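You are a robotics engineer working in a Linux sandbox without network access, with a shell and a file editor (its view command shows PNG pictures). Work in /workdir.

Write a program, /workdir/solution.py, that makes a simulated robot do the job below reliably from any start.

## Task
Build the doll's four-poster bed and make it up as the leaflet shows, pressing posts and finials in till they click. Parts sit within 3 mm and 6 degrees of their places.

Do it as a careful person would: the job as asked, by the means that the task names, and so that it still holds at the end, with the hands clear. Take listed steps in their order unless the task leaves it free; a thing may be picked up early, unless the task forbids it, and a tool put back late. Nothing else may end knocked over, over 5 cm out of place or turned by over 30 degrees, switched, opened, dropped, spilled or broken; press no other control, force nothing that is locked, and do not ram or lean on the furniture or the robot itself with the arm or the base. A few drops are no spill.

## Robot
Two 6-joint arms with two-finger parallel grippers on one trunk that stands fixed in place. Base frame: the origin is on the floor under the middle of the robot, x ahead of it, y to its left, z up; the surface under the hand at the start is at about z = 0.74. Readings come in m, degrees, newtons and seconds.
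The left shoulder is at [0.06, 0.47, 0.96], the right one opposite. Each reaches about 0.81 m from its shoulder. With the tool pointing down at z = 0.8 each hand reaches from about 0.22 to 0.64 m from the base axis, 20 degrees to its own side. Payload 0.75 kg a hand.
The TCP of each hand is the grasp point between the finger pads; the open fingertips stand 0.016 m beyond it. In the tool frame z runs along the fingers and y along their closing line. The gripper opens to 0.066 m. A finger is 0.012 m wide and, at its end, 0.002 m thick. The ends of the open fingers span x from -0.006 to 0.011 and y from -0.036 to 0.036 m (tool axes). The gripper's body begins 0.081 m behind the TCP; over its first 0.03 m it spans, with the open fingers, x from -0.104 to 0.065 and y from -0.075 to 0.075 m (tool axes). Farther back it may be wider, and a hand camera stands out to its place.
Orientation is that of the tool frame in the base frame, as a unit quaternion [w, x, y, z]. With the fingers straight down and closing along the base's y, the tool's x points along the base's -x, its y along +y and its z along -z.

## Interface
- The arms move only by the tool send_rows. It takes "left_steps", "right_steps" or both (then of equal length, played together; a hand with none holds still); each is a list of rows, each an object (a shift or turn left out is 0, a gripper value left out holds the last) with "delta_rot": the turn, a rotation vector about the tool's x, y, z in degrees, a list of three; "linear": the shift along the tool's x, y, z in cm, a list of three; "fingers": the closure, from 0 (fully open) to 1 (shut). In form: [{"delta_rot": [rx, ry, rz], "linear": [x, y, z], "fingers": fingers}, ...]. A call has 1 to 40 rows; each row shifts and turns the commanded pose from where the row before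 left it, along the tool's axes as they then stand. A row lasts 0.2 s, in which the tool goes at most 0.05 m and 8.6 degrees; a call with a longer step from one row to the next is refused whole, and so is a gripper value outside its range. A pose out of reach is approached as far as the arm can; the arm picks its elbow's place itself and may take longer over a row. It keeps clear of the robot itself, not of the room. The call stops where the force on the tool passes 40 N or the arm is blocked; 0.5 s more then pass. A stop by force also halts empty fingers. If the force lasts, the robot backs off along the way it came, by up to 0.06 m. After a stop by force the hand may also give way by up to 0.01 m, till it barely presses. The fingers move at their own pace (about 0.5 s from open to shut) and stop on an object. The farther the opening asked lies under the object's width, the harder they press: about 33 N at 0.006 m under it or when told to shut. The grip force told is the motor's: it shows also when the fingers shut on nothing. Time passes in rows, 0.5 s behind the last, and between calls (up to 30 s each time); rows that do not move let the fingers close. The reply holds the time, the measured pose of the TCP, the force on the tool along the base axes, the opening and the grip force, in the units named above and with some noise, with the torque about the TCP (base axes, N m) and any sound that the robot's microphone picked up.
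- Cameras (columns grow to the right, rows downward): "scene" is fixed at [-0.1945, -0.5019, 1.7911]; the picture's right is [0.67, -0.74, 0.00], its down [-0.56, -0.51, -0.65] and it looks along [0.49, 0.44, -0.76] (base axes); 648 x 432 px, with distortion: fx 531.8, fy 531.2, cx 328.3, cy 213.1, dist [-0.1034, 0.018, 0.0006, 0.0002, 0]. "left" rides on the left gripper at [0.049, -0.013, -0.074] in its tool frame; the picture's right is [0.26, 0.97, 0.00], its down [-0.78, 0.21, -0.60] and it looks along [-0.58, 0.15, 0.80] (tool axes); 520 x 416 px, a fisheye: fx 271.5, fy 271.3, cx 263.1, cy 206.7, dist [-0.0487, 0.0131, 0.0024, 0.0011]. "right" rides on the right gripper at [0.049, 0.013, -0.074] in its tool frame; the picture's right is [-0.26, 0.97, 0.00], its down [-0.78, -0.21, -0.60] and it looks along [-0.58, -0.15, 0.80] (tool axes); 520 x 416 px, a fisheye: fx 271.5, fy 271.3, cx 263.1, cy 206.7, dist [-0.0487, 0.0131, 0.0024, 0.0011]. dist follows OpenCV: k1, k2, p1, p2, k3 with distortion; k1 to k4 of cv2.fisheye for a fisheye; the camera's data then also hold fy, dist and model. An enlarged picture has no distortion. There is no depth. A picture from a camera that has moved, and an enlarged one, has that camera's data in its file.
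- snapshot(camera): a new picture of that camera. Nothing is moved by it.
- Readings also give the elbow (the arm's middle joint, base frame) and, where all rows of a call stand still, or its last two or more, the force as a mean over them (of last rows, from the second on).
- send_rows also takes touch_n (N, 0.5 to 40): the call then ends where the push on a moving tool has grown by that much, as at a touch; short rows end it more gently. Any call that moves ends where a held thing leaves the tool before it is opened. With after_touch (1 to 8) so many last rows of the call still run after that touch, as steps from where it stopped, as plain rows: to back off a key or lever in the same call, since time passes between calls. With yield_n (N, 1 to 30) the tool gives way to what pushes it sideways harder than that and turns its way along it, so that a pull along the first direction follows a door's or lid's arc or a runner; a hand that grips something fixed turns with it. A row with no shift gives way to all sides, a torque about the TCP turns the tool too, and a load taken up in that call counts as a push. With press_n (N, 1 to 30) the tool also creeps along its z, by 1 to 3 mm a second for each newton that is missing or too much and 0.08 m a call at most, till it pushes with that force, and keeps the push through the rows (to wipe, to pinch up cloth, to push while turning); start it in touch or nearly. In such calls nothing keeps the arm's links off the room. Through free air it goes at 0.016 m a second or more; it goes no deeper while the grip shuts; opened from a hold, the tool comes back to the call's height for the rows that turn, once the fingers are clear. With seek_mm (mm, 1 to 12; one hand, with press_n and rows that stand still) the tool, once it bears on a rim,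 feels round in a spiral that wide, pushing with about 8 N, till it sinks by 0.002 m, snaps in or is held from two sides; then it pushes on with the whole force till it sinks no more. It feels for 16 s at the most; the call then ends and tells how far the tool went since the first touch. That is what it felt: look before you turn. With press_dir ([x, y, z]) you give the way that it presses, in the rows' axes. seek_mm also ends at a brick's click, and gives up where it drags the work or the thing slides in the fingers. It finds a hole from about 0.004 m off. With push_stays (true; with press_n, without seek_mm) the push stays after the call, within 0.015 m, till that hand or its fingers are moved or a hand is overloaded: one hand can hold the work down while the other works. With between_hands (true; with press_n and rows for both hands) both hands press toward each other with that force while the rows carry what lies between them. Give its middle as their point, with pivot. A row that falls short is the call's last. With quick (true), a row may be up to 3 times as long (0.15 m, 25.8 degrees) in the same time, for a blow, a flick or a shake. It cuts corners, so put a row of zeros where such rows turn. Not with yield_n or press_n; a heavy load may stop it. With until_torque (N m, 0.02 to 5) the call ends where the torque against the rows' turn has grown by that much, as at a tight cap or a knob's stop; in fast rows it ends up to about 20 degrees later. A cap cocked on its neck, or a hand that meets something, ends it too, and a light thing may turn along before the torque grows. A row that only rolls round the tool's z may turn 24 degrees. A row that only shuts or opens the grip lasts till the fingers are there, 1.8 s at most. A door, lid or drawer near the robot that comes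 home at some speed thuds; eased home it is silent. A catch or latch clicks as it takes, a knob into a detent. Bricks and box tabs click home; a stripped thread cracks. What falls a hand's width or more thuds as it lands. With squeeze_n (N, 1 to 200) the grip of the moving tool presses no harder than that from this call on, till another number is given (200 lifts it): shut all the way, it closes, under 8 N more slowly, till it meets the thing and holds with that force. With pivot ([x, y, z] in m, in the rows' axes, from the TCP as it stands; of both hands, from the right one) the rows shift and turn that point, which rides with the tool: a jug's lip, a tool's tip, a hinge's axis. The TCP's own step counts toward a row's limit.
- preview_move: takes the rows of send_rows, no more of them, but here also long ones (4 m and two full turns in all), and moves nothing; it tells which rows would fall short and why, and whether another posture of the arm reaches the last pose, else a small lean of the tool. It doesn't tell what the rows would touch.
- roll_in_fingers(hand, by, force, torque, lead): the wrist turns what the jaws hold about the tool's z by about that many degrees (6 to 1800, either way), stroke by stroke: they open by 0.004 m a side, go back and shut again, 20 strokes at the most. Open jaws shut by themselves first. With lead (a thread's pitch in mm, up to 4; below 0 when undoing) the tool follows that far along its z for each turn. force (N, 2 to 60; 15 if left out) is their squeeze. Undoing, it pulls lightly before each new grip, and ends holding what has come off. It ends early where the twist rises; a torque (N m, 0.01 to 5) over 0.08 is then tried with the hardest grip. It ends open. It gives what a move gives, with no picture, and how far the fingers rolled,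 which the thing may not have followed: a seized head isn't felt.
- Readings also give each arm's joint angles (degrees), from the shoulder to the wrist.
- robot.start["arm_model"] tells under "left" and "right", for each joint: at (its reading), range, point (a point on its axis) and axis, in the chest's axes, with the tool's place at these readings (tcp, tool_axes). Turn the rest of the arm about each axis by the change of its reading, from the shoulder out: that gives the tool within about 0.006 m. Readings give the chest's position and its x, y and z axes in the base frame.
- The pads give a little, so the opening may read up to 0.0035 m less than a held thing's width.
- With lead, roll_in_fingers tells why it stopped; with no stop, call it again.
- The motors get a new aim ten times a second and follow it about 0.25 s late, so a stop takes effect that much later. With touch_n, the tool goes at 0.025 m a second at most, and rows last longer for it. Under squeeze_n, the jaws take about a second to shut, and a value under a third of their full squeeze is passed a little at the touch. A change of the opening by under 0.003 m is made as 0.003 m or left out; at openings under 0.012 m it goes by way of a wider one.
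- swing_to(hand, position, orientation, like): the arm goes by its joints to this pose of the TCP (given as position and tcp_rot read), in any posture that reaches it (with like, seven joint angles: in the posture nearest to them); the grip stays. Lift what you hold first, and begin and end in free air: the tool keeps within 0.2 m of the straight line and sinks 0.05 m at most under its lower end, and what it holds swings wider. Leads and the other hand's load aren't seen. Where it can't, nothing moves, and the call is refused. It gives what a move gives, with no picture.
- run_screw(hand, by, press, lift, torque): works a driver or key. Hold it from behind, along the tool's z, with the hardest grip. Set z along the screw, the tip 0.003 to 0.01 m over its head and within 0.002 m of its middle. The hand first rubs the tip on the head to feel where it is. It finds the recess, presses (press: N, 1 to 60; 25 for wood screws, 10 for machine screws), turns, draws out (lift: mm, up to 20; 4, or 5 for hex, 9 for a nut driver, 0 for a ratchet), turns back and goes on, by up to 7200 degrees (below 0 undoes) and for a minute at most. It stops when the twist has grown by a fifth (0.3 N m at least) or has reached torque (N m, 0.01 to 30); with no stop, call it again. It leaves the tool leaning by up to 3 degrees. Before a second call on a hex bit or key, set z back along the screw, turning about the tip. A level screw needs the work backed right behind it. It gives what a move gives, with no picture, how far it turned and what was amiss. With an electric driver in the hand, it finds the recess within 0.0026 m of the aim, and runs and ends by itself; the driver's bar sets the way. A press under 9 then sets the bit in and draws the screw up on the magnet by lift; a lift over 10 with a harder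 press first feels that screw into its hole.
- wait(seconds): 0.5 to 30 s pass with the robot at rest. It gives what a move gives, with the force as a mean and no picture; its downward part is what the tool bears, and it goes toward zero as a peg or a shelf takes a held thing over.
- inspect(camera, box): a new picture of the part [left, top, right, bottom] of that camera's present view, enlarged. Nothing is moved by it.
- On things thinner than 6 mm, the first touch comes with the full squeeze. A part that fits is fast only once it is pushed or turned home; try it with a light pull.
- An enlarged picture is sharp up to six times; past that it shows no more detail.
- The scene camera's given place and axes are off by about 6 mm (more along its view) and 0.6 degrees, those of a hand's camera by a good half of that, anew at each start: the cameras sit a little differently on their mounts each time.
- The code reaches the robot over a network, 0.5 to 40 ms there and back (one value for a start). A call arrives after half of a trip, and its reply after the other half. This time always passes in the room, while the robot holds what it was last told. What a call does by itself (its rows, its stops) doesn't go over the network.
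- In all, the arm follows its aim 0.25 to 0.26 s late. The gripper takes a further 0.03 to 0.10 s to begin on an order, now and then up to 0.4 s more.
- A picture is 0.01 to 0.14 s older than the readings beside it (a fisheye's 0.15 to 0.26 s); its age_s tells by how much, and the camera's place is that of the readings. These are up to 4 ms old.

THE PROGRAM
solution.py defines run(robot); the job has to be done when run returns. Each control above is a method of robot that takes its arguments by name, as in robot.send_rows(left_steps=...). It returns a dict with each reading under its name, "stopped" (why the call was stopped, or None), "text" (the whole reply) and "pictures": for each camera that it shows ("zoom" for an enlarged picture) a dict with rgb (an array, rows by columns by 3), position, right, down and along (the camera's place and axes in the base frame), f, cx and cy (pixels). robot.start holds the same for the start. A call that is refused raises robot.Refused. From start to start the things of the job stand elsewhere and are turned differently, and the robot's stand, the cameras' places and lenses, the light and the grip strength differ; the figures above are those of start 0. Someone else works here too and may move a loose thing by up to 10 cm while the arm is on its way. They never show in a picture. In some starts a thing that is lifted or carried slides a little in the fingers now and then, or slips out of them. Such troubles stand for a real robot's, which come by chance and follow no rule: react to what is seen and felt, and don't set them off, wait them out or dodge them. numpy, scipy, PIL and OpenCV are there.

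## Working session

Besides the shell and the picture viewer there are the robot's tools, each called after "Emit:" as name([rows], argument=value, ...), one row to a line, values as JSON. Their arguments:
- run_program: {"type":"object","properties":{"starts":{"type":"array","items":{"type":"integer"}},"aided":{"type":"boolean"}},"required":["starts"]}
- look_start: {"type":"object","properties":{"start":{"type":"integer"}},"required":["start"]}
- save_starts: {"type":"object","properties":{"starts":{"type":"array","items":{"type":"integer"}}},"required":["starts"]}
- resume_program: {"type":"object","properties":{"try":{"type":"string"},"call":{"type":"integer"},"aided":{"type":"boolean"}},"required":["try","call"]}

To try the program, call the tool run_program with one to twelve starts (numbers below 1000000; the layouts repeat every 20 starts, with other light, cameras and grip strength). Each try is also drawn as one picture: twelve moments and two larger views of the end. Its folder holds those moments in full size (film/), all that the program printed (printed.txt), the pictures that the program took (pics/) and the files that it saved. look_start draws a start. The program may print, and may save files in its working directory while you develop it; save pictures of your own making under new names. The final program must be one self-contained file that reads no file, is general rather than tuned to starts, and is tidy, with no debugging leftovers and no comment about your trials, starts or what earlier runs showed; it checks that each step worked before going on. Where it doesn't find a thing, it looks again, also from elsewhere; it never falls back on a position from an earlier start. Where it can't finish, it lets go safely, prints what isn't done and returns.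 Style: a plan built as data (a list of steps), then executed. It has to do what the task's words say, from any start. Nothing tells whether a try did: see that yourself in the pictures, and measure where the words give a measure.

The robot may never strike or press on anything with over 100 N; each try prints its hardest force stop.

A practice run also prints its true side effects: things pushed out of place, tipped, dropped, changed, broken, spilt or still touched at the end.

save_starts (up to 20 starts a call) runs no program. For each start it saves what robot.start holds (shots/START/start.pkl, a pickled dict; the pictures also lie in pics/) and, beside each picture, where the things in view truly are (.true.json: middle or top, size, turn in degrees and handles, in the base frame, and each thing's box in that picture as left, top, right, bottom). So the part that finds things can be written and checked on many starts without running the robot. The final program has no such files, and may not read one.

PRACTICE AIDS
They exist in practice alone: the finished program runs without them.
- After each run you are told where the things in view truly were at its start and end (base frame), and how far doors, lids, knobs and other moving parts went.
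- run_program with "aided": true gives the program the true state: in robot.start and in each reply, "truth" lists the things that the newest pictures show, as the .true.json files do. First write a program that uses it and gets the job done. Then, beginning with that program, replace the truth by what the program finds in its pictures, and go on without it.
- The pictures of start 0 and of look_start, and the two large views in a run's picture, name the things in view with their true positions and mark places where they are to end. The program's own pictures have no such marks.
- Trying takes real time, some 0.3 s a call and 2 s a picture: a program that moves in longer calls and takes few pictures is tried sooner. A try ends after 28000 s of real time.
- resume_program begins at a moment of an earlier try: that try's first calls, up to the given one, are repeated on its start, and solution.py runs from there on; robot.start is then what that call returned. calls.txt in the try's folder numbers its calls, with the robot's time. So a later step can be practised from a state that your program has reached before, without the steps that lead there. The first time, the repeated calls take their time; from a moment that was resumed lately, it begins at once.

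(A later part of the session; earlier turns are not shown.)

```bash
cd /workdir && cat src/g_find.py
```

```text
# ---------------------------------------------------------------- finding things whose place is not known
CELL = 1.6 * MM
SPAN = np.array([way for way in itertools.product((-1, 0, 1), repeat=3) if np.abs(way).sum() == 2])
GROUNDS, TELLING = ("mat", "table", "brink"), ("mahogany", "panel", "brass")
SURE, PLAIN, CLEAR, SEEN, LIKELY, GLIMPSED = 0.85, 0.6, 0.48, 0.35, 0.25, 0.15
ROUGHLY, CLOSELY = (4, 3, 2, 1.2, 0.7, 0.4), (1.3, 0.7, 0.35, 0.2)


def edge_field(image):
    """Each edge's strength, pointing at twice its angle, so that its two ways agree."""
    dx, dy = (cv2.Sobel(image, cv2.CV_32F, *order, scale=1 / 8).reshape(*image.shape[:2], -1) for order in ((1, 0), (0, 1)))
    return np.stack([(dx * dx - dy * dy).sum(-1), (2 * dx * dy).sum(-1)], -1)


class Overhead:
    """A square of a picture, laid flat at the height of its centre; `ground` is what should show in it, where that counts."""

    def __init__(self, view, bodies, centre, half):
        self.eye, self.centre, self.cells = view.origin, centre, int(half / CELL)
        steps = np.arange(-self.cells, self.cells + 1) * CELL
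        points = self.centre + np.stack([*np.meshgrid(steps, steps), np.zeros((len(steps),) * 2)], -1)
        view = view.reduced(1.5 * norm(self.centre - self.eye) / CELL / view.f[0])
        pixels = view.project(points)
        self.tone = view.tone(view.colour(pixels)).astype(np.float32)
        rays = unit(points[::2, ::2] - self.eye).reshape(-1, 3)
        depth, material, _, _ = cast(bodies, self.eye, rays)
        above = self.eye[2] + depth * rays[:, 2] - centre[2]
        material[~((-35 * MM < above) & (above < 6 * MM) if centre[2] else np.isin(material, GROUNDS))] = ""
        self.ground = material.reshape(self.cells + 1, -1).repeat(2, 0).repeat(2, 1)[:-1, :-1]
        self.free = view.shows(pixels) & ndimage.binary_erosion(self.ground != "", border_value=1)
        field = edge_field(self.tone * np.float32([2, 1.5, 1]))
        self.edges = field / (norm(field) + 0.06 ** 2)[..., None]
        ripple = cv2.medianBlur(np.abs(self.tone[..., 2] - cv2.GaussianBlur(self.tone[..., 2], (0, 0), 1.2)), 5)
        self.striped = 1 - 1 / (1 + (ndimage.grey_opening(ripple, 9) / 0.012) ** 4)

    def looks_like(self, material):
        grain = {"ticking": self.striped, "linen": 1 - self.striped, "mat": 1 - self.striped, "table": 1 - self.striped}
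        return likeness(self.tone, material) * grain.get(material, 1)

    def draw(self, solids, pose, reach, value):
        """A picture of this size round the middle, with each solid filled with its value."""
        image = np.zeros((2 * reach + 1,) * 2, np.uint8)
        for solid in sorted(solids, key=lambda solid: apply(pose, solid.points)[:, 2].max()):
            points = apply(pose, solid.points)
            flat = self.eye + (points - self.eye) * ((self.eye - self.centre)[2] / (self.eye[2] - points[:, 2:]))
            cells = (flat - self.centre)[:, :2] / CELL + reach
            cv2.fillConvexPoly(image, cv2.convexHull((16 * cells).astype(np.int32)), value(solid), shift=4)
        return image

    def blank(self, body):
        self.free &= cv2.dilate(self.draw(body.solids, body.pose, self.cells, lambda solid: 1), np.ones((3, 3))) == 0

    def search(self, solids, rest, yaws, count):
        """The likeliest poses of these solids, lying as in `rest` and turned by any of the yaws, with their scores."""
        corners = apply(rest, np.concatenate([solid.points for solid in solids]))
        solids = [solid for solid in solids if solid.material not in ("hole", "band")]
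        middle = (corners.min(0) + corners.max(0)) / 2

        def pose_at(spot, yaw):
            return frame(spot + (self.eye - spot) * middle[2] / (self.eye - spot)[2], turn(Z, yaw)) @ shifted(rest, -middle)

        materials = sorted({solid.material for solid in solids})
        areas = {name: self.ground == name for name in set(self.ground[self.free])}
        ground = sum(area * self.looks_like("table" if name == "brink" else name) for name, area in areas.items())
        inner = sum(ndimage.binary_erosion(self.free & area, iterations=2) for area in areas.values())
        maps = [cv2.GaussianBlur((self.edges[..., k] * inner).astype(np.float32), (0, 0), 1.2) for k in (0, 1)]
        for material in materials:
            telling = self.free & ~ndimage.binary_dilation(self.ground == material)
            maps.append(((self.looks_like(material) - 0.5 * ground) * telling).astype(np.float32))
        reach, scores = int(1.2 * norm(corners - middle).max() / CELL) + 4, []
        for yaw in yaws:
            stencil = self.draw(solids, pose_at(self.centre, yaw), reach, lambda solid: materials.index(solid.material) + 1)
            shape = (stencil > 0).astype(np.float32)
            rim = cv2.dilate(shape, np.ones((7, 7))) - cv2.dilate(shape, np.ones((3, 3)))
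            edges = edge_field(cv2.GaussianBlur(shape, (0, 0), 0.8))
            kernels = [1.5 * edges[..., k] / norm(edges).sum() for k in (0, 1)]
            kernels += [(own / max(own.sum(), 1) - 0.6 * rim / rim.sum()) / len(materials)
                        for own in (stencil == k + 1 for k in range(len(materials)))]
            scores.append(sum(cv2.filter2D(a, -1, b.astype(np.float32), borderType=cv2.BORDER_CONSTANT)
                              for a, b in zip(maps, kernels)))
        best, turned_by = np.max(scores, 0), np.argmax(scores, 0)
        ridges = np.max([ndimage.grey_opening(best, line) for line in ((1, 2 * reach), (2 * reach, 1))], 0)
        relief = best - 0.8 * np.maximum(ridges, 0)
        peaks = np.argwhere(relief == ndimage.maximum_filter(relief, max(reach // 2, 9)))
        peaks = peaks[np.argsort(-relief[tuple(peaks.T)])[:count]]
        return [(best[i, j], pose_at(self.centre + CELL * np.array([j - self.cells, i - self.cells, 0]), yaws[turned_by[i, j]]))
                for i, j in peaks]


AWAY, SPECK = frame([0, 0, -1]), box(*[(-0.1, 0.1)] * 3, "")


class Part(Body):
    """A piece of the kit. `doubt` is the covariance of its local pose, `merit` how well it was last seen."""

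    def __init__(self, kind, pose=AWAY, merit=0):
        super().__init__(SHAPES[kind], pose)
        self.kind, self.doubt, self.merit, self.placed = kind, spread(1, 1), merit, False
        self.home, self.trace, self.begun = pose, None, False
        self.corners = np.concatenate([solid.points for solid in self.solids])
        self.middle = (self.corners.min(0) + self.corners.max(0)) / 2

    def lose(self):
        """Give up the part's pose, and keep only the spot on the board over which it was."""
        self.trace = self.centre * [1, 1, 0]
        self.local, self.merit = AWAY, 0

    @property
    def centre(self):
        return apply(self.pose, self.middle)

    @property
    def marks(self):
        """A dozen points that span the part."""
        return apply(self.pose, self.corners[np.unique((self.corners @ SPAN.T).argmax(0))])

    @property
    def carried(self):
        return self.parent is not None and not self.placed

    def unsure(self, mm, degrees):
        """A covariance for the part's pose, from how far it may be shifted, and turned about its middle or the grip."""
        pivot = PADS - self.local[:3, 3] if self.carried else self.local[:3, :3] @ self.middle
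        lever = np.eye(6)
        lever[:3, 3:] = np.cross(np.eye(3), pivot)
        return lever @ spread(mm, degrees) @ lever.T


def shown(view, bodies, part):
    """Points spread over where the part should show in the picture: their colours, rays and the part's materials there."""
    pixels = view.project(apply(part.pose, part.corners))
    grid = np.stack(np.meshgrid(*np.linspace(pixels.min(0), pixels.max(0), 24).T), -1).reshape(-1, 2)
    _, material, _, owner = cast(bodies + view.blinds, view.origin, view.rays(grid))
    own = view.shows(grid) & (owner == bodies.index(part))
    return view.colour(grid[None])[0, own], view.rays(grid[own]), material[own]


def colour_match(view, bodies, part):
    """How well the picture's colours fit the part where it should show, and on how many points."""
    rgb, _, material = shown(view, bodies, part)
    return sum(likeness(view.tone(rgb[material == name]), name).sum() for name in set(material)), len(rgb)


def merit(views, bodies, part, counts):
    """From 0 to 1: how well the pictures bear out that the part is there."""
    hits, total = counts[part]
    match, points = np.sum([colour_match(view, bodies, part) for view in views], 0)
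    return hits / (total + 3) * (0.5 + 0.5 * match / (points + 1))


def novelty(views, others, part):
    """The share of a part's dark wood and brass that shows in the pictures where nothing else would explain its hue."""
    new, total = 0, 1
    for view in views:
        rgb, rays, material = shown(view, [*others, part], part)
        hue, behind, telling = view.hue(rgb), cast(others, view.origin, rays)[1], np.isin(material, TELLING)
        new, total = new + (telling & explained(hue, material) & ~explained(hue, behind)).sum(), total + telling.sum()
    return new / total


def plainness(view, pillow):
    """From 0 to 1: how free of any pattern the picture is where the pillow's top should show."""
    top = np.stack(np.meshgrid(np.arange(-16, 16, 0.5), np.arange(-8, 8, 0.5), 12), -1)[:, :, 0] * MM
    tone = view.tone(view.colour(view.project(apply(pillow.pose, top)))).astype(np.float32)
    ripple = norm(cv2.GaussianBlur(tone, (0, 0), 1) - cv2.GaussianBlur(tone, (0, 0), 3))
    return 1 / (1 + (np.median(ripple) / 0.016) ** 4)


def evenness(views, bodies, part):
    """The share of a part's edges that show, across the level direction where it is least against that where it is most."""
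    found, total, ways = 0.5, 1, np.array([turn(Z, yaw) @ X for yaw in range(0, 180, 15)])
    for view in (view.reduced(1350 / view.f[0]) for view in views):
        points, pixels, normals, materials, _ = outline(view, bodies, [part], 4)
        if len(points):
            offset, sure = find_edges(view, pixels, normals, materials, 7)
            facing = (unit(edge_shifts(view, points, pixels, normals)) @ ways.T) ** 2
            found, total = found + facing[(np.abs(offset) < 2.5) & (sure > 0.12)].sum(0), total + facing.sum(0)
    return np.min(found / total) / np.max(found / total)


def plausibility(views, others, part):
    """From 0 to 1; it counts against a pose if the part is sunk in the ground or in something else, or if, with no hand
    on it, it hangs in the air, shows no ends, or could be mistaken for the dark wood or the pattern behind it.
    """
    weight = 1 / (1 + max(-GROUND.clearance([part], 0) - 2 * MM, 0) / (6 * MM))
    if part.carried:
        return weight
    supports = Obstacles(others)
    hanging = supports.clear([Body(part.solids, shifted(part.pose, -7 * MM * Z))], -0.7 * MM)
    buried = not supports.clear([Body([SPECK], frame(part.centre))], 0)
    weight *= min(evenness(views, [*others, part], part) / 0.4, 1) / (1 + hanging + 3 * buried)
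    if part.kind == "pillow":
        weight *= np.mean([plainness(view, part) for view in views])
    return weight * min(2.5 * (1 - np.mean([camouflage(view, others, part) for view in views])), 1)


def best_fit(views, bodies, part, starts, reaches, to_beat=0):
    """Fit a part from each of several (pose, spread in mm, spread in degrees, weight); leave it at the best, and give its merit."""
    others, results = [body for body in bodies if body is not part], [(to_beat, part.local, part.doubt)]
    for part.local, mm, degrees, weight in starts:
        doubts, counts = fit(views, [*others, part], [part], {part: part.unsure(mm, degrees)}, reaches)
        seen = weight * merit(views, [*others, part], part, counts)
        if seen > max(result[0] for result in results):
            results.append((seen * plausibility(views, others, part), part.local, doubts[part]))
    best, part.local, part.doubt = max(results, key=lambda result: result[0])
    return best


def tipped(part, pose, degrees):
    """The pose, and four more that are tipped about the part's middle."""
    middle = apply(pose, part.middle)
    return [frame(middle, turn(axis, degrees)) @ shifted(pose, -middle) for axis in (0 * X, X, -X, Y, -Y)]


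def either_way(part, pose):
    """The pose and, if the part's ends differ, the same with the ends swapped."""
    swapped = pose @ frame(part.middle, turn(X, 180)) @ frame(-part.middle)
    return [pose, swapped] if KINDS[part.kind].lopsided else [pose]


def ways_to_lie(part, pose, eye):
    """Starts for fitting a part that was seen about here: on the mat, on the table, leaning between them, or on the bed."""
    middle, starts = apply(pose, part.middle), []
    axis = (np.abs(middle[:2]) - BOARD_HALF).argmax()
    outward, beyond = np.sign(middle) * np.eye(3)[axis], abs(middle[axis]) - BOARD_HALF[axis]
    lowered = (middle - eye) / (eye - middle)[2] * -TABLE_Z * MM
    for start in either_way(part, pose):
        extent = np.ptp(apply(start, part.corners) @ outward)
        if middle[2] > FLOOR_Z * MM:
            starts += [(pose, 5, 10, 0.9) for pose in tipped(part, start, 14)]
        if beyond < 15 * MM:
            starts.append((shifted(start, -max(beyond, 0) * outward), (5, 5, 0.3), (0.5, 0.5, 12), 1))
        if beyond + lowered @ outward > extent / 2 - 10 * MM:
            starts.append((shifted(start, lowered), (5, 5, 0.3), (0.5, 0.5, 12), 1))
        if -7 * MM < beyond < extent / 2 + 7 * MM:
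            for tilt in np.degrees(np.array([1, 2]) * -TABLE_Z * MM / extent):
                leaning = frame(middle + 0.4 * lowered, turn(np.cross(Z, outward), min(tilt, 45))) @ shifted(start, -middle)
                starts.append((leaning, (5, 5, 2), 8, 0.95))
    return starts


def levelled(part):
    """The part's pose, laid as it would rest on the mat."""
    rest = KINDS[part.kind].rest
    axis = 0 if abs(rest[2, 2]) > 0.5 else 2
    yaw = np.degrees(np.arctan2(part.pose[1, axis], part.pose[0, axis]))
    return frame(part.centre * [1, 1, 0], turn(Z, yaw)) @ shifted(rest, -apply(rest, part.middle) * [1, 1, 0])


def pin_down(views, bodies, part):
    """Fit a free part that is known roughly to close pictures of it, casting about more widely while it fits poorly; gives its merit."""
    high, reaches = part.centre[2] > 12 * MM, (2, 1.2, 0.6, 0.3)
    lying = [] if high else ways_to_lie(part, levelled(part), part.centre + Z)
    likely = [(part.pose, (3, 3, 1), 3, 0.9 if lying else 1), *lying]
    further = likely + [(pose, 4, 8, 0.85) for pose in tipped(part, part.pose, 12)[1:]]
    seen = best_fit(views, bodies, part, likely, reaches)
    if seen < PLAIN:
        starts = [(shifted(pose, 6 * MM * way), *rest) for pose, *rest in further for way in (0 * X, X, -X, Y, -Y)]
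        seen = best_fit(views, bodies, part, starts, reaches, seen)
    for draws in DRAWS[:24].reshape(3, -1, 6) * np.repeat([5 * MM, 0.12], 3):
        if high and seen < CLEAR:
            starts = [(nudged(pose @ frame(part.middle), draw) @ frame(-part.middle), 4, 8, 0.85)
                      for pose in either_way(part, part.pose) for draw in draws]
            seen = best_fit(views, bodies, part, starts, reaches, seen)
    heights = [np.sort(apply(pose, part.corners)[:, 2]) for pose in (part.pose, levelled(part))]
    if part.kind not in ROUND and np.abs(heights[0] - heights[1]).max() < 2.2 * MM:
        part.local = levelled(part)
    part.local = shifted(part.local, max(-GROUND.clearance([part], 0), 0) * Z)
    part.doubt = part.doubt + part.unsure(0.7, 0.5)
    return seen


def detect(view, overhead, bodies, kind, count, least):
    """Up to so many parts of this kind that a picture shows with at least that merit, the likeliest first."""
    yaws = range(0, KINDS[kind].yaw_period, KINDS[kind].yaw_step)
    found = []
    for score, pose in overhead.search(SHAPES[kind], KINDS[kind].rest, yaws, count + 1):
        if score > 0.15 + 1.5 * least:
            part = Part(kind)
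            part.merit = score * best_fit([view], bodies, part, ways_to_lie(part, pose, view.origin), (1.5, 1, 0.6, 0.35))
            found.append(part)
    return sorted((part for part in found if part.merit > least), key=lambda part: -part.merit)[:count]
```

```bash
cd /workdir && cat src/a_math.py src/b_solid.py src/c_model.py
```

```text
import collections
import contextlib
import copy
import functools
import heapq
import itertools

import cv2
import numpy as np
from scipy import ndimage
from scipy.linalg import block_diag
from scipy.spatial import ConvexHull
from scipy.spatial.transform import Rotation

# ---------------------------------------------------------------- frames
MM = 1e-3
X, Y, Z = np.eye(3)
DRAWS = np.random.default_rng(0).standard_normal((100, 6))


def unit(v):
    v = np.asarray(v, float)
    return v / np.maximum(np.linalg.norm(v, axis=-1, keepdims=True), 1e-12)


def norm(v):
    return np.linalg.norm(v, axis=-1)


def turn(axis, degrees):
    return Rotation.from_rotvec(unit(axis) * np.radians(degrees)).as_matrix()


def rotvec(R):
    return Rotation.from_matrix(R[:3, :3]).as_rotvec()


def frame(p=(0, 0, 0), R=np.eye(3)):
    T = np.eye(4)
    T[:3, :3], T[:3, 3] = R, p
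    return T


def inv(T):
    return frame(-T[:3, :3].T @ T[:3, 3], T[:3, :3].T)


def apply(T, P):
    return np.asarray(P) @ T[:3, :3].T + T[:3, 3]


def shifted(T, d):
    return frame(T[:3, 3] + d, T[:3, :3])


def nudged(T, d):
    """T shifted by d[:3] and turned about its own origin by d[3:], both in the outer axes."""
    return frame(T[:3, 3] + d[:3], Rotation.from_rotvec(d[3:]).as_matrix() @ T[:3, :3])


def gap(A, B):
    """The nudge that takes A to B."""
    return np.r_[B[:3, 3] - A[:3, 3], rotvec(B[:3, :3] @ A[:3, :3].T)]


def angle(a, b):
    return np.degrees(np.arccos(np.clip(np.dot(unit(a), unit(b)), -1, 1)))


def thinned(points, spacing):
    return points[np.unique(np.round(points / spacing), axis=0, return_index=True)[1]]


def spread(mm, degrees):
    """The covariance of a pose, from its spread along and about the three axes."""
    return np.diag(np.r_[np.broadcast_to(mm, 3) * MM, np.radians(np.broadcast_to(degrees, 3))] ** 2)


# ---------------------------------------------------------------- solids and bodies
class Solid:
    """A convex piece of one material, given by its corner points in mm."""

    def __init__(self, points, material):
        self.material = material
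        self.points = np.asarray(points, float) * MM
        hull = ConvexHull(self.points)
        planes = hull.equations
        self.planes = planes[np.unique(planes.round(6) + 0.0, axis=0, return_index=True)[1]]
        face, corner = np.nonzero(hull.neighbors > np.arange(len(planes))[:, None])
        sides = np.stack([planes[face, :3], planes[hull.neighbors[face, corner], :3]], 1)
        ends = np.stack([hull.simplices[face, (corner + 1) % 3], hull.simplices[face, (corner + 2) % 3]], 1)
        real = (sides[:, 0] * sides[:, 1]).sum(1) < 0.9999
        self.ends, self.sides = self.points[ends[real]], sides[real]
        self.centre = (self.points.min(0) + self.points.max(0)) / 2
        self.half, self.radius = self.points.max(0) - self.centre, norm(self.points - self.centre).max()

    def wire(self):
        """Points along the edges."""
        return thinned(np.concatenate([np.linspace(a, b, int(norm(b - a) / 0.003) + 2) for a, b in self.ends]), 1.5 * MM)

    def heights(self, points):
        """How far each point lies outside each face."""
        return points @ self.planes[:, :3].T + self.planes[:, 3]

    def hit(self, origin, rays):
        """Where rays from origin enter the solid (inf if they miss), and the normal there."""
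        slope = rays @ self.planes[:, :3].T
        slope[np.abs(slope) < 1e-9] = 1e-9
        t = -(self.planes[:, :3] @ origin + self.planes[:, 3]) / slope
        enter = np.where(slope < 0, t, -np.inf)
        face = enter.argmax(1)
        t_in = enter[np.arange(len(rays)), face]
        inside = (t_in < np.where(slope > 0, t, np.inf).min(1)) & (t_in > 0)
        return np.where(inside, t_in, np.inf), self.planes[face, :3]


def box(x, y, z, material):
    return Solid(list(itertools.product(x, y, z)), material)


def about(middle, half):
    return middle - half, middle + half


def ring(radius, z, at=(0, 0), n=24):
    a = np.arange(n) * 2 * np.pi / n
    return np.c_[at[0] + radius * np.cos(a), at[1] + radius * np.sin(a), np.full(n, z)]


def bore(at, z, radius):
    """The dark mouth of a round hole."""
    return Solid(np.r_[ring(radius, z, at), ring(radius, z + 0.02, at)], "hole")


def turned(material, *pieces):
    """A body of revolution about z, from convex pieces of its (z, radius) outline."""
    return [Solid(np.concatenate([ring(r, z) for z, r in piece]), material) for piece in pieces]


def cushion(size, corner, edge, material, side_material=None):
    """A box with rounded upright corners and rounded upper and lower edges; its sides may be of other stuff."""
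    def layers(*degrees):
        points = []
        for a, b in itertools.product(np.radians(np.arange(0, 91, 22.5)), np.radians(degrees)):
            r = corner - edge + edge * np.cos(b)
            z = edge * (1 + np.sin(b)) + (size[2] - 2 * edge) * (b > 0)
            points += [[u * (size[0] / 2 - corner + r * np.cos(a)), v * (size[1] / 2 - corner + r * np.sin(a)), z]
                       for u in (-1, 1) for v in (-1, 1)]
        return points

    if side_material:
        return [Solid(layers(30, 60, 90), material), Solid(layers(-90, -60, -30, 0, 1e-6, 30), side_material)]
    return [Solid(layers(-90, -60, -30, 0, 1e-6, 30, 60, 90), material)]


class Body:
    """Solids that move together. `local` is their pose on the parent, or on the board if there is none."""

    def __init__(self, solids=(), local=np.eye(4), parent=None):
        self.solids, self.local, self.parent = solids, local, parent

    @property
    def pose(self):
        return self.parent.pose @ self.local if self.parent else self.local

    def rides_on(self, other):
        return self is other or bool(self.parent and self.parent.rides_on(other))


def cast(bodies, origin, rays):
    """For each ray: the distance to the first solid, its material and normal, and its body's number."""
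    depth, normal = np.full(len(rays), np.inf), np.zeros((len(rays), 3))
    material, owner = np.full(len(rays), "", "U10"), np.full(len(rays), -1)
    for number, body in enumerate(bodies):
        R = body.pose[:3, :3]
        o, d = apply(inv(body.pose), origin), rays @ R
        centres = np.array([s.centre for s in body.solids]) - o
        radii = np.array([s.radius for s in body.solids])
        near = (centres ** 2).sum(1)[:, None] - (centres @ d.T) ** 2 < radii[:, None] ** 2
        for solid, row in zip(body.solids, near):
            i = np.flatnonzero(row)
            if len(i):
                t, n = solid.hit(o, d[i])
                first = t < depth[i]
                i = i[first]
                depth[i], normal[i], material[i], owner[i] = t[first], n[first] @ R.T, solid.material, number
    return depth, material, normal, owner


class Obstacles:
    """Bodies as they stand now, made ready for testing others against them."""

    def __init__(self, bodies):
        self.pieces = [(solid, pose) for body in bodies for pose in [body.pose] for solid in body.solids if solid.material != "hole"]
        poses = np.array([pose for _, pose in self.pieces]).reshape(-1, 4, 4)
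        centres, halves = (np.reshape([getattr(solid, name) for solid, _ in self.pieces], (-1, 3, 1)) for name in ("centre", "half"))
        self.centres = (poses[:, :3, :3] @ centres)[..., 0] + poses[:, :3, 3]
        self.halves = (np.abs(poses[:, :3, :3]) @ halves)[..., 0]

    def clearance(self, bodies, enough, least=-np.inf):
        """How far the bodies keep from these, up to `enough`; the search ends once it is under `least`."""
        other, result = Obstacles(bodies), enough
        apart = (np.abs(other.centres[:, None] - self.centres) - other.halves[:, None] - self.halves).max(-1)
        for i, j in sorted(zip(*np.nonzero(apart < enough)), key=apart.__getitem__):
            (a, A), (b, B) = other.pieces[i], self.pieces[j]
            D = inv(B) @ A
            if b.heights(apply(D, a.points)).min(0).max() < result > a.heights(apply(inv(D), b.points)).min(0).max():
                result = min(result, b.heights(apply(D, a.wire)).max(1).min(), a.heights(apply(inv(D), b.wire)).max(1).min())
                if result < least:
                    break
        return result

    def clear(self, bodies, margin):
        return self.clearance(bodies, margin, margin) >= margin


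# ---------------------------------------------------------------- the kit, in mm
# The board's frame: origin in the middle of the mat's top, x away from the robot, z up.
SIDES = (-1, 1)
TABLE_Z, FLOOR_Z, DECK_Z, SLOT_Z, FRAME_Z = -9.0, 17.6, 39.0, 49.2, 50.0
BOARD_HALF = np.array([160, 390]) * MM
BED_X = 75.0
SOCKETS = [(BED_X + 36 * a, 68.0 * b) for a in (1, -1) for b in SIDES]
POST_HOLDERS = [(95.0, -165.0 - 58 * k) for k in range(4)]
FINIAL_STANDS = [(-115.0, a * y) for a in SIDES for y in (275.0, 330.0)]
PANEL_HOLDERS = {"headboard": (-110.0, 185.0), "footboard": (-110.0, -185.0)}


def board_solids():
    solids = [box((-160, 160), (-390, 390), (TABLE_Z, -0.01), "pine"), box((-160, 160), (-390, 390), (-0.01, 0), "mat")]
    for x, y in PANEL_HOLDERS.values():
        solids.append(box(about(x, 8.2), about(y, 33.8), (0, 13), "pine"))
    for x, y in FINIAL_STANDS:
        solids += [box(about(x, 9.6), about(y, 9.6), (0, 8), "pine"), bore((x, y), 8, 3.7)]
    for x, y in POST_HOLDERS:
        solids += [box(about(x, 10.5), about(y, 10.5), (0, 11.6), "pine"), bore((x, y), 11.6, 4.3)]
    return solids


def bed_solids():
    """The bed's frame on its plate, which stands loose on the mat; it starts out with its origin on the board's."""
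    solids = [box((-25, 133), (-105, 105), (0, FLOOR_Z), "pine"), box(about(BED_X, 29.5), (-61, 61), (36.9, DECK_Z), "pine")]
    for x, y in SOCKETS:
        solids += [box(about(x, 6.95), about(y, 6.95), (FLOOR_Z, FRAME_Z), "mahogany"), bore((x, y), FRAME_Z, 4.26)]
    for a in SIDES:
        solids += [box(about(BED_X, 29.05), about(68 * a, 6.95), (34.4, SLOT_Z), "mahogany"),
                   box(about(BED_X, 27.65), about(68 * a, 2.4), (SLOT_Z, SLOT_Z + 0.02), "hole"),
                   box(about(BED_X + 32.25 * a, 2.75), (-61.05, 61.05), (36.9, 47.2), "mahogany"),
                   box(about(BED_X, 32), about(54.8 * a, 3.3), (FLOOR_Z, 36.9), "mahogany")]
    return solids


def surround_solids():
    """The table, its brink, over which a thing may stick out, and the room that the leaflet takes up."""
    leaflet = [(x, y, z) for x, z in [(180, TABLE_Z), (390, 260), (390, TABLE_Z)] for y in (-270, 270)]
    return [box((-184, 420), (-600, 600), (-50, TABLE_Z), "table"), box((-215, -184), (-600, 600), (-50, TABLE_Z), "brink"),
            Solid(leaflet, "")]


GROUND = Obstacles([Body(board_solids()[:2] + surround_solids()[:1])])


def robot_solids():
    """The robot's own deck, with room to spare, in its base frame."""
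    return [box((-400, 184), (-700, 700), (500, 848), "")]


def trundle_solids():
    nose = [(x, a * y, z) for x, y, top in [(36.4, 49.2, 16.2), (41, 45.6, 13.6)] for a in SIDES for z in (0, top)]
    solids = [box((-27, -23.7), (-52, 52), (0.5, 17.5), "mahogany"), box((-23.7, -21.2), (-46.3, 46.3), (0, 16.2), "pine"),
              box((-21.2, 36.4), (-46.3, 46.3), (0, 1.8), "pine"), Solid(nose, "pine"),
              *(box((-23.7, 36.4), about(47.75 * a, 1.45), (0, 16.2), "pine") for a in SIDES)]
    for piece in ([(-41, 3.6), (-39.6, 5), (-35, 5), (-33, 2.3)], [(-33, 2.3), (-27, 2.3)]):
        solids.append(Solid(np.concatenate([ring(r, x) for x, r in piece])[:, [2, 0, 1]] + [0, 0, 9.3], "brass"))
    return solids


def panel_solids(height, arch):
    outline = [(-1, 0), (1, 0)] + [(a, height - arch * a * a) for a in np.linspace(-1, 1, 9)]
    return [Solid([(x, 26.8 * a, z) for x in (-2, 2) for a, z in outline], "panel")]


def quilt_solids():
    patches = [((-10.25, 10.25), (30.75, 40.6)), ((10.25, 20.5), (20.5, 30.75)), ((-20.5, -10.25), (20.5, 30.75)),
               ((20.5, 27.6), (10.25, 20.5)), ((-27.6, -20.5), (10.25, 20.5))]
    return [*cushion((56, 82, 9), 9, 3.3, "patchwork"),
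            *(box(x, a * np.array(y), (3, 9.02), "rose") for x, y in patches for a in SIDES)]


def canopy_solids():
    solids = [box((-34.1, 34.1), (-2.9, 2.9), (0.5, 16.9), "mahogany")]
    for a in SIDES:
        solids += [box(about(36 * a, 1.9), (-61.55, 61.55), (0.5, 16), "mahogany"),
                   box((-29.55, 29.55), about(68 * a, 1.9), (0.5, 16), "mahogany")]
        for b in SIDES:
            solids += [box(about(36 * a, 6.45), about(68 * b, 6.45), (0, 17), "mahogany"),
                       bore((36 * a, 68 * b), 17, 3.62)]
    return solids


SHAPES = {
    "bed": bed_solids(),
    "trundle": trundle_solids(),
    "headboard": panel_solids(56, 6.7),
    "footboard": panel_solids(34, 6.2),
    "mattress": cushion((56.4, 119.2, 18.2), 10, 2, "ticking", "band"),
    "pillow": cushion((44, 26, 12), 8, 3, "linen"),
    "quilt": quilt_solids(),
    "canopy": canopy_solids(),
    "post": turned("mahogany", [(0, 2.5), (2.5, 3.7), (11.5, 3.7)], [(11.5, 6.3), (17, 6.3), (19.5, 4.1)],
                   [(19.5, 4.1), (29, 5.9), (37, 5.9), (45.5, 4)], [(45.5, 4), (48.5, 5.8), (51.5, 5.8), (54.5, 4.4)],
                   [(54.5, 4.4), (64, 5.3), (82, 5.2), (102, 3.9)], [(102, 3.9), (105.5, 6), (109.5, 6)],
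                   [(109.5, 2.9), (115, 2.9), (117.5, 1.5)]),
    "finial": turned("brass", [(0, 1.7), (2.3, 3), (7.2, 3)], [(7.2, 5.4), (9.2, 5.4), (11, 3.4)],
                     [(11, 3.4), (13.3, 5.9), (20.5, 5.9), (24, 3.7), (26.3, 0.7)]),
}

FLAT, ON_ITS_SIDE, ON_ITS_FACE = np.eye(4), frame(6 * MM * Z, turn(Y, 90)), frame(2 * MM * Z, turn(Y, 90))
ROUND = ("post", "finial")
Kind = collections.namedtuple("Kind", "rest spins yaw_period yaw_step lopsided")
KINDS = {
    "trundle": Kind(FLAT, [0], 360, 12, False),
    "canopy": Kind(FLAT, [0, 180], 180, 6, False),
    "quilt": Kind(FLAT, [0, 180], 180, 12, False),
    "mattress": Kind(FLAT, [0, 180], 180, 9, False),
    "pillow": Kind(FLAT, [0, 180], 180, 15, False),
    "finial": Kind(ON_ITS_SIDE, [0, -12, 12], 360, 30, True),
    "post": Kind(ON_ITS_SIDE, [0, -12, 12, -24, 24, -40, 40, -60, 60], 360, 8, True),
    "headboard": Kind(ON_ITS_FACE, [0, 180], 360, 12, True),
    "footboard": Kind(ON_ITS_FACE, [0, 180], 360, 12, True),
}
```

```bash
cd /workdir && cat src/d_vision.py
```

```text
# ---------------------------------------------------------------- pictures
# Mean and spread of log(R/G), log(G/B) and log brightness of each material, taken against the mat's.
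COLOURS = {
    "mat": ((0.0, 0.0, -0.05), (0.04, 0.045, 0.3)),
    "table": ((0.09, 0.09, 0.4), (0.05, 0.06, 0.3)),
    "pine": ((0.30, 0.50, -0.15), (0.07, 0.13, 0.5)),
    "mahogany": ((0.56, 0.45, -0.8), (0.13, 0.17, 0.5)),
    "panel": ((0.52, 0.3, -0.7), (0.14, 0.3, 0.5)),
    "hole": ((0.45, 0.4, -1.8), (0.25, 0.3, 0.55)),
    "brass": ((0.32, 1.0, -0.5), (0.11, 0.33, 0.6)),
    "black": ((0.08, 0.08, -1.5), (0.11, 0.13, 0.5)),
    "ticking": ((0.04, 0.04, 0.2), (0.07, 0.07, 0.35)),
    "band": ((0.0, 0.0, -0.3), (0.14, 0.15, 0.6)),
    "linen": ((0.09, 0.07, 0.45), (0.05, 0.06, 0.25)),
    "patchwork": ((0.08, 0.1, 0.35), (0.11, 0.08, 0.3)),
    "rose": ((0.58, -0.03, 0.1), (0.11, 0.08, 0.35)),
}
# Hues hold in any light and shade. The coloured ones begin at these angles in the plane of the first two tones.
GREY, PINK, RED, TAN, YELLOW = range(5)
HUE_ANGLES = (-40, 12, 47, 66, 100)
HUES = {"pine": [TAN], "mahogany": [RED], "panel": [RED, PINK], "brass": [YELLOW], "rose": [PINK], "patchwork": [GREY, PINK, RED],
        "hole": [GREY, RED, TAN], **dict.fromkeys(("mat", "table", "black", "ticking", "band", "linen"), [GREY])}


def tones(rgb):
    logs = np.log(np.asarray(rgb, np.float32) + 6)
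    return np.stack([logs[..., 0] - logs[..., 1], logs[..., 1] - logs[..., 2], logs.mean(-1)], -1)


def likeness(tone, material, shade=0):
    """From 0 to 1: how much a tone looks like the material, which may lie in so deep a shade."""
    mean, spread = COLOURS[material]
    off = tone - mean
    dimmed = np.clip(-off[..., 2:], 0, shade)
    return 1 / (1 + ((((off + dimmed * Z) / spread / (1 + 0.6 * dimmed)) ** 2).sum(-1) / 7) ** 3)


def explained(hue, material):
    """Where these hues suit these materials; any suits one that is not known."""
    return ~np.any([(material == name) & ~np.isin(hue, hues) for name, hues in HUES.items()], 0)


class View:
    """A picture. Its camera's pose on the board is that of the body `camera`."""

    def __init__(self, picture, camera):
        self.camera = camera
        self.rgb = cv2.GaussianBlur(picture["rgb"].astype(np.float32), (0, 0), 0.7)
        self.size = np.array(self.rgb.shape[1::-1])
        self.f = np.array([picture["f"], picture.get("fy", picture["f"])])
        self.c = np.array([picture["cx"], picture["cy"]])
        self.lens = [*picture["dist"][::-1], 1] if picture.get("model") == "fisheye" else None
        self.mat, self.blinds = None, []

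    def reduced(self, factor):
        view = copy.copy(self)
        view.size = np.round(self.size * min(factor, 1)).astype(int)
        view.rgb = cv2.resize(self.rgb, view.size.tolist(), interpolation=cv2.INTER_AREA)
        view.f, view.c = self.f * view.size / self.size, (self.c + 0.5) * view.size / self.size - 0.5
        return view

    def held_still(self, blinds=()):
        """The same picture, with its camera and these bodies, which hide part of it, fixed as they are known now."""
        view = copy.copy(self)
        view.camera, view.blinds = Body(local=self.camera.pose), [Body(body.solids, body.pose) for body in blinds]
        return view

    @property
    def origin(self):
        return self.camera.pose[:3, 3]

    def project(self, points):
        C = apply(inv(self.camera.pose), points)
        if self.lens is None:
            return C[..., :2] / np.maximum(C[..., 2:], 1e-4) * self.f + self.c
        off = np.minimum(np.arctan2(norm(C[..., :2]), C[..., 2]), 1.5)
        return unit(C[..., :2]) * (off * np.polyval(self.lens, off * off))[..., None] * self.f + self.c

    def rays(self, pixels):
        x = (pixels - self.c) / self.f
        off = np.arctan(norm(x))
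        for _ in range(0 if self.lens is None else 6):
            off = norm(x) / np.polyval(self.lens, off * off)
        return np.c_[unit(x) * np.sin(off)[:, None], np.cos(off)] @ self.camera.pose[:3, :3].T

    def shows(self, pixels, margin=4):
        inside = (pixels > margin).all(-1) & (pixels < self.size - 1 - margin).all(-1)
        return inside if self.lens is None else inside & (norm(pixels - self.c) < self.f[0] - margin)

    def colour(self, pixels):
        pixels = pixels.astype(np.float32)
        return cv2.remap(self.rgb, pixels[..., 0], pixels[..., 1], cv2.INTER_LINEAR, borderMode=cv2.BORDER_REPLICATE)

    def tone(self, rgb):
        """Tones against the mat's; a white that the camera has clipped gets back its tint."""
        tone = tones(rgb) - self.mat
        clipped = np.clip((rgb.max(-1) - 240) / 14, 0, 1) * np.clip((rgb.min(-1) - 190) / 30, 0, 1)
        tone[..., :2] += clipped[..., None] * np.maximum(0.06 - tone[..., :2], 0)
        return tone

    def hue(self, rgb):
        x, y = np.moveaxis(self.tone(rgb)[..., :2] - 0.02, -1, 0)
        return np.digitize(np.degrees(np.arctan2(y, x)), HUE_ANGLES) % 5 * (np.hypot(x, y) > 0.22)

    def balance(self, bodies, known=None):
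        """Take the mat's tone from the picture; `known` is its tone in this camera's earlier ones."""
        grid = np.stack(np.meshgrid(*[np.linspace(5, s - 6, 48) for s in self.size]), -1).reshape(-1, 2)
        grid = grid[self.shows(grid)]
        tone = tones(self.colour(grid[None])[0])
        material = cast(bodies, self.origin, self.rays(grid))[1]
        if known is None:
            greys = tone[(material == "mat") & (tone[:, 2] > 4) & (norm(tone[:, :2]) < 0.25)]
            if len(greys) >= 20:
                bluest = greys[np.argsort(greys[:, :2].sum(1))[:len(greys) // 2]]
                self.mat = np.median(bluest, 0)
            return
        levels = []
        for name, offset in (("mat", 0), ("pine", -0.05)):
            mean, spread = COLOURS[name]
            fits = (material == name) & (norm((tone - known - mean)[:, :2] / spread[:2]) < 1.5) & (tone[:, 2] > 3.9)
            levels = np.r_[levels, tone[fits, 2] - offset]
        self.mat = np.r_[known[:2], np.median(levels) if len(levels) >= 20 else known[2]]


def outline(view, bodies, fitted, spacing):
    """Points on the edges of the fitted bodies that this view should show, and what lies on their two sides."""
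    origin, found = view.origin, []
    for number, body in enumerate(bodies):
        if body not in fitted:
            continue
        local = apply(inv(body.pose), origin)
        for solid in body.solids:
            facing = np.einsum("esk,ek->es", solid.sides, local - solid.ends[:, 0]) > 0
            crease = facing.all(1) & ((solid.sides[:, 0] * solid.sides[:, 1]).sum(1) < 0.5)
            ends = apply(body.pose, solid.ends[(facing[:, 0] != facing[:, 1]) | crease])
            along = ends[:, 1] - ends[:, 0]
            sight = ends.mean(1) - origin
            counts = norm(np.cross(along, unit(sight))) / norm(sight) * view.f[0] / spacing + 1e-9
            marks = np.arange(0.5, counts.sum())
            i = np.searchsorted(np.cumsum(counts), marks)
            share = (np.cumsum(counts)[i] - marks) / counts[i]
            found.append(np.c_[ends[i, 1] - share[:, None] * along[i], unit(along[i]), np.full(len(i), number)])
    found = np.concatenate(found)
    found = found[view.shows(view.project(found[:, :3]), 6)]
    points, pixels = found[:, :3], view.project(found[:, :3])
    normals = unit(view.project(points + 1e-4 * found[:, 3:6]) - pixels)[:, ::-1] * [1, -1]
    probes = np.concatenate([pixels + k * normals for k in (-2, 2, -0.1, 0.1)])
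    depth, material, face, _ = (a.reshape(4, len(points), *a.shape[1:]) for a in cast(bodies + view.blinds, origin, view.rays(probes)))
    beyond = depth[2:] - norm(points - origin)
    good = (beyond.min(0) > -2 * MM) & (np.abs(beyond).min(0) < 2 * MM) & (material[:2] == material[2:]).all(0)
    for a, b in ((0, 1), (2, 3)):
        good &= (material[a] != material[b]) | ((face[a] * face[b]).sum(1) < 0.5)
    return points[good], pixels[good], normals[good], material[:2, good], found[good, 6].astype(int)


def find_edges(view, pixels, normals, materials, reach):
    """How far along its normal each edge lies in the picture, and how sure that is (0 to 1)."""
    steps = np.arange(-reach - 2.5, reach + 2.6, 0.5)
    line = pixels[:, None] + steps[:, None] * normals[:, None]
    along = (normals[:, ::-1] * [1, -1])[:, None]
    profile = np.mean([view.colour(line + k * along) for k in (-1.5, 0, 1.5)], 0)
    slope = norm(profile[:, 2:] - profile[:, :-2])
    tone = view.tone(profile)
    match = np.ones((2, *tone.shape[:2]))
    for side, name in itertools.product((0, 1), set(materials.ravel()) & set(COLOURS)):
        rows = materials[side] == name
        match[side, rows] = likeness(tone[rows], name, 0.8)
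    before, after = match[0, :, :-10], match[1, :, 10:]
    plain = np.isin(materials, ("", "mat", "table", "brink"))[:, :, None]
    agree = np.maximum(before, 0.25 * plain[0]) * np.maximum(after, 0.25 * plain[1])
    agree *= view.shows(line[:, 5:-5], 3)
    for side, shift in ((0, slice(None, -10)), (1, slice(10, None))):
        expected = np.isin(materials[side], ("black", "hole", "mahogany", "panel"))[:, None]
        agree *= np.where(expected, 1, 1 - 0.6 * likeness(tone[:, shift], "black"))
    left, middle, right = slope[:, 3:-5], slope[:, 4:-4], slope[:, 5:-3]
    sure = agree * ((middle > left) & (middle >= right)) * middle ** 2 / (middle ** 2 + 60)
    best = (sure * np.sqrt(middle) * np.exp(-(steps[5:-5] / reach) ** 2)).argmax(1)
    a, b, c, sure = (v[np.arange(len(best)), best] for v in (left, middle, right, sure))
    sure = sure * np.where(materials[0] == materials[1], 0.4, 1)
    return steps[5:-5][best] + np.clip(0.25 * (a - c) / np.minimum(a - 2 * b + c, -1e-6), -0.5, 0.5), sure


def edge_shifts(view, points, pixels, normals):
    """How fast each edge moves along its normal in the picture as its point moves along the three axes."""
    return np.stack([((view.project(points + 1e-5 * axis) - pixels) * normals).sum(1) for axis in np.eye(3)], 1) * 1e5


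def fit(views, bodies, fitted, unknowns, reaches):
    """Move the unknown poses till the fitted bodies' edges lie on those in the pictures.

    unknowns maps a body to the covariance of its present pose; reaches are the search widths in
    degrees, round by round. Gives each unknown's new covariance, and for each fitted body the
    number of its edge points that were found and that were looked for.
    """
    nodes = list(unknowns)
    prior = {node: node.local for node in nodes}
    stiffness = block_diag(*(np.linalg.inv(unknowns[node]) for node in nodes))
    for width in np.radians(reaches):
        found = [np.zeros((0, len(stiffness) + 4))]
        for view in (view.reduced(7 / (width * view.f[0])) for view in views):
            reach = max(width * view.f[0], 2.5)
            points, pixels, normals, materials, owner = outline(view, bodies, fitted, 4)
            if not len(points):
                continue
            offset, sure = find_edges(view, pixels, normals, materials, reach)
            push = edge_shifts(view, points, pixels, normals)
            columns = [offset, sure, owner, np.full(len(points), reach)]
            for node in nodes:
                moves = np.array([body.rides_on(node) for body in bodies])[owner] - 1.0 * view.camera.rides_on(node)
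                axes = node.parent.pose[:3, :3] if node.parent else np.eye(3)
                columns.append(moves[:, None] * np.c_[push @ axes, np.cross(points - node.pose[:3, 3], push) @ axes])
            found.append(np.column_stack(columns))
        found = np.concatenate(found)
        (offsets, weights, owners, reach), rows = found[:, :4].T, found[:, 4:]
        pull = stiffness @ np.concatenate([gap(node.local, prior[node]) for node in nodes])
        step = np.zeros(len(pull))
        for share in np.geomspace(0.7, 0.2, 5):
            scale = np.maximum(share * reach, 0.7)
            weight = weights / (1 + ((offsets - rows @ step) / scale) ** 2) ** 2 / (1 + scale ** 2) / 2
            information = rows.T @ (rows * weight[:, None]) + stiffness
            step = np.linalg.solve(information, rows.T @ (weight * offsets) + pull)
        for k, node in enumerate(nodes):
            node.local = nudged(node.local, step[6 * k:6 * k + 6])
    hits = (np.abs(offsets - rows @ step) < np.maximum(0.35 * reach, 1.2)) & (weights > 0.12)
    counts = {body: (int(hits[owners == n].sum()), int((owners == n).sum()))
              for n, body in enumerate(bodies) if body in fitted}
    covariance = np.linalg.inv(information)
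    return {node: covariance[6 * k:6 * k + 6, 6 * k:6 * k + 6] for k, node in enumerate(nodes)}, counts
```

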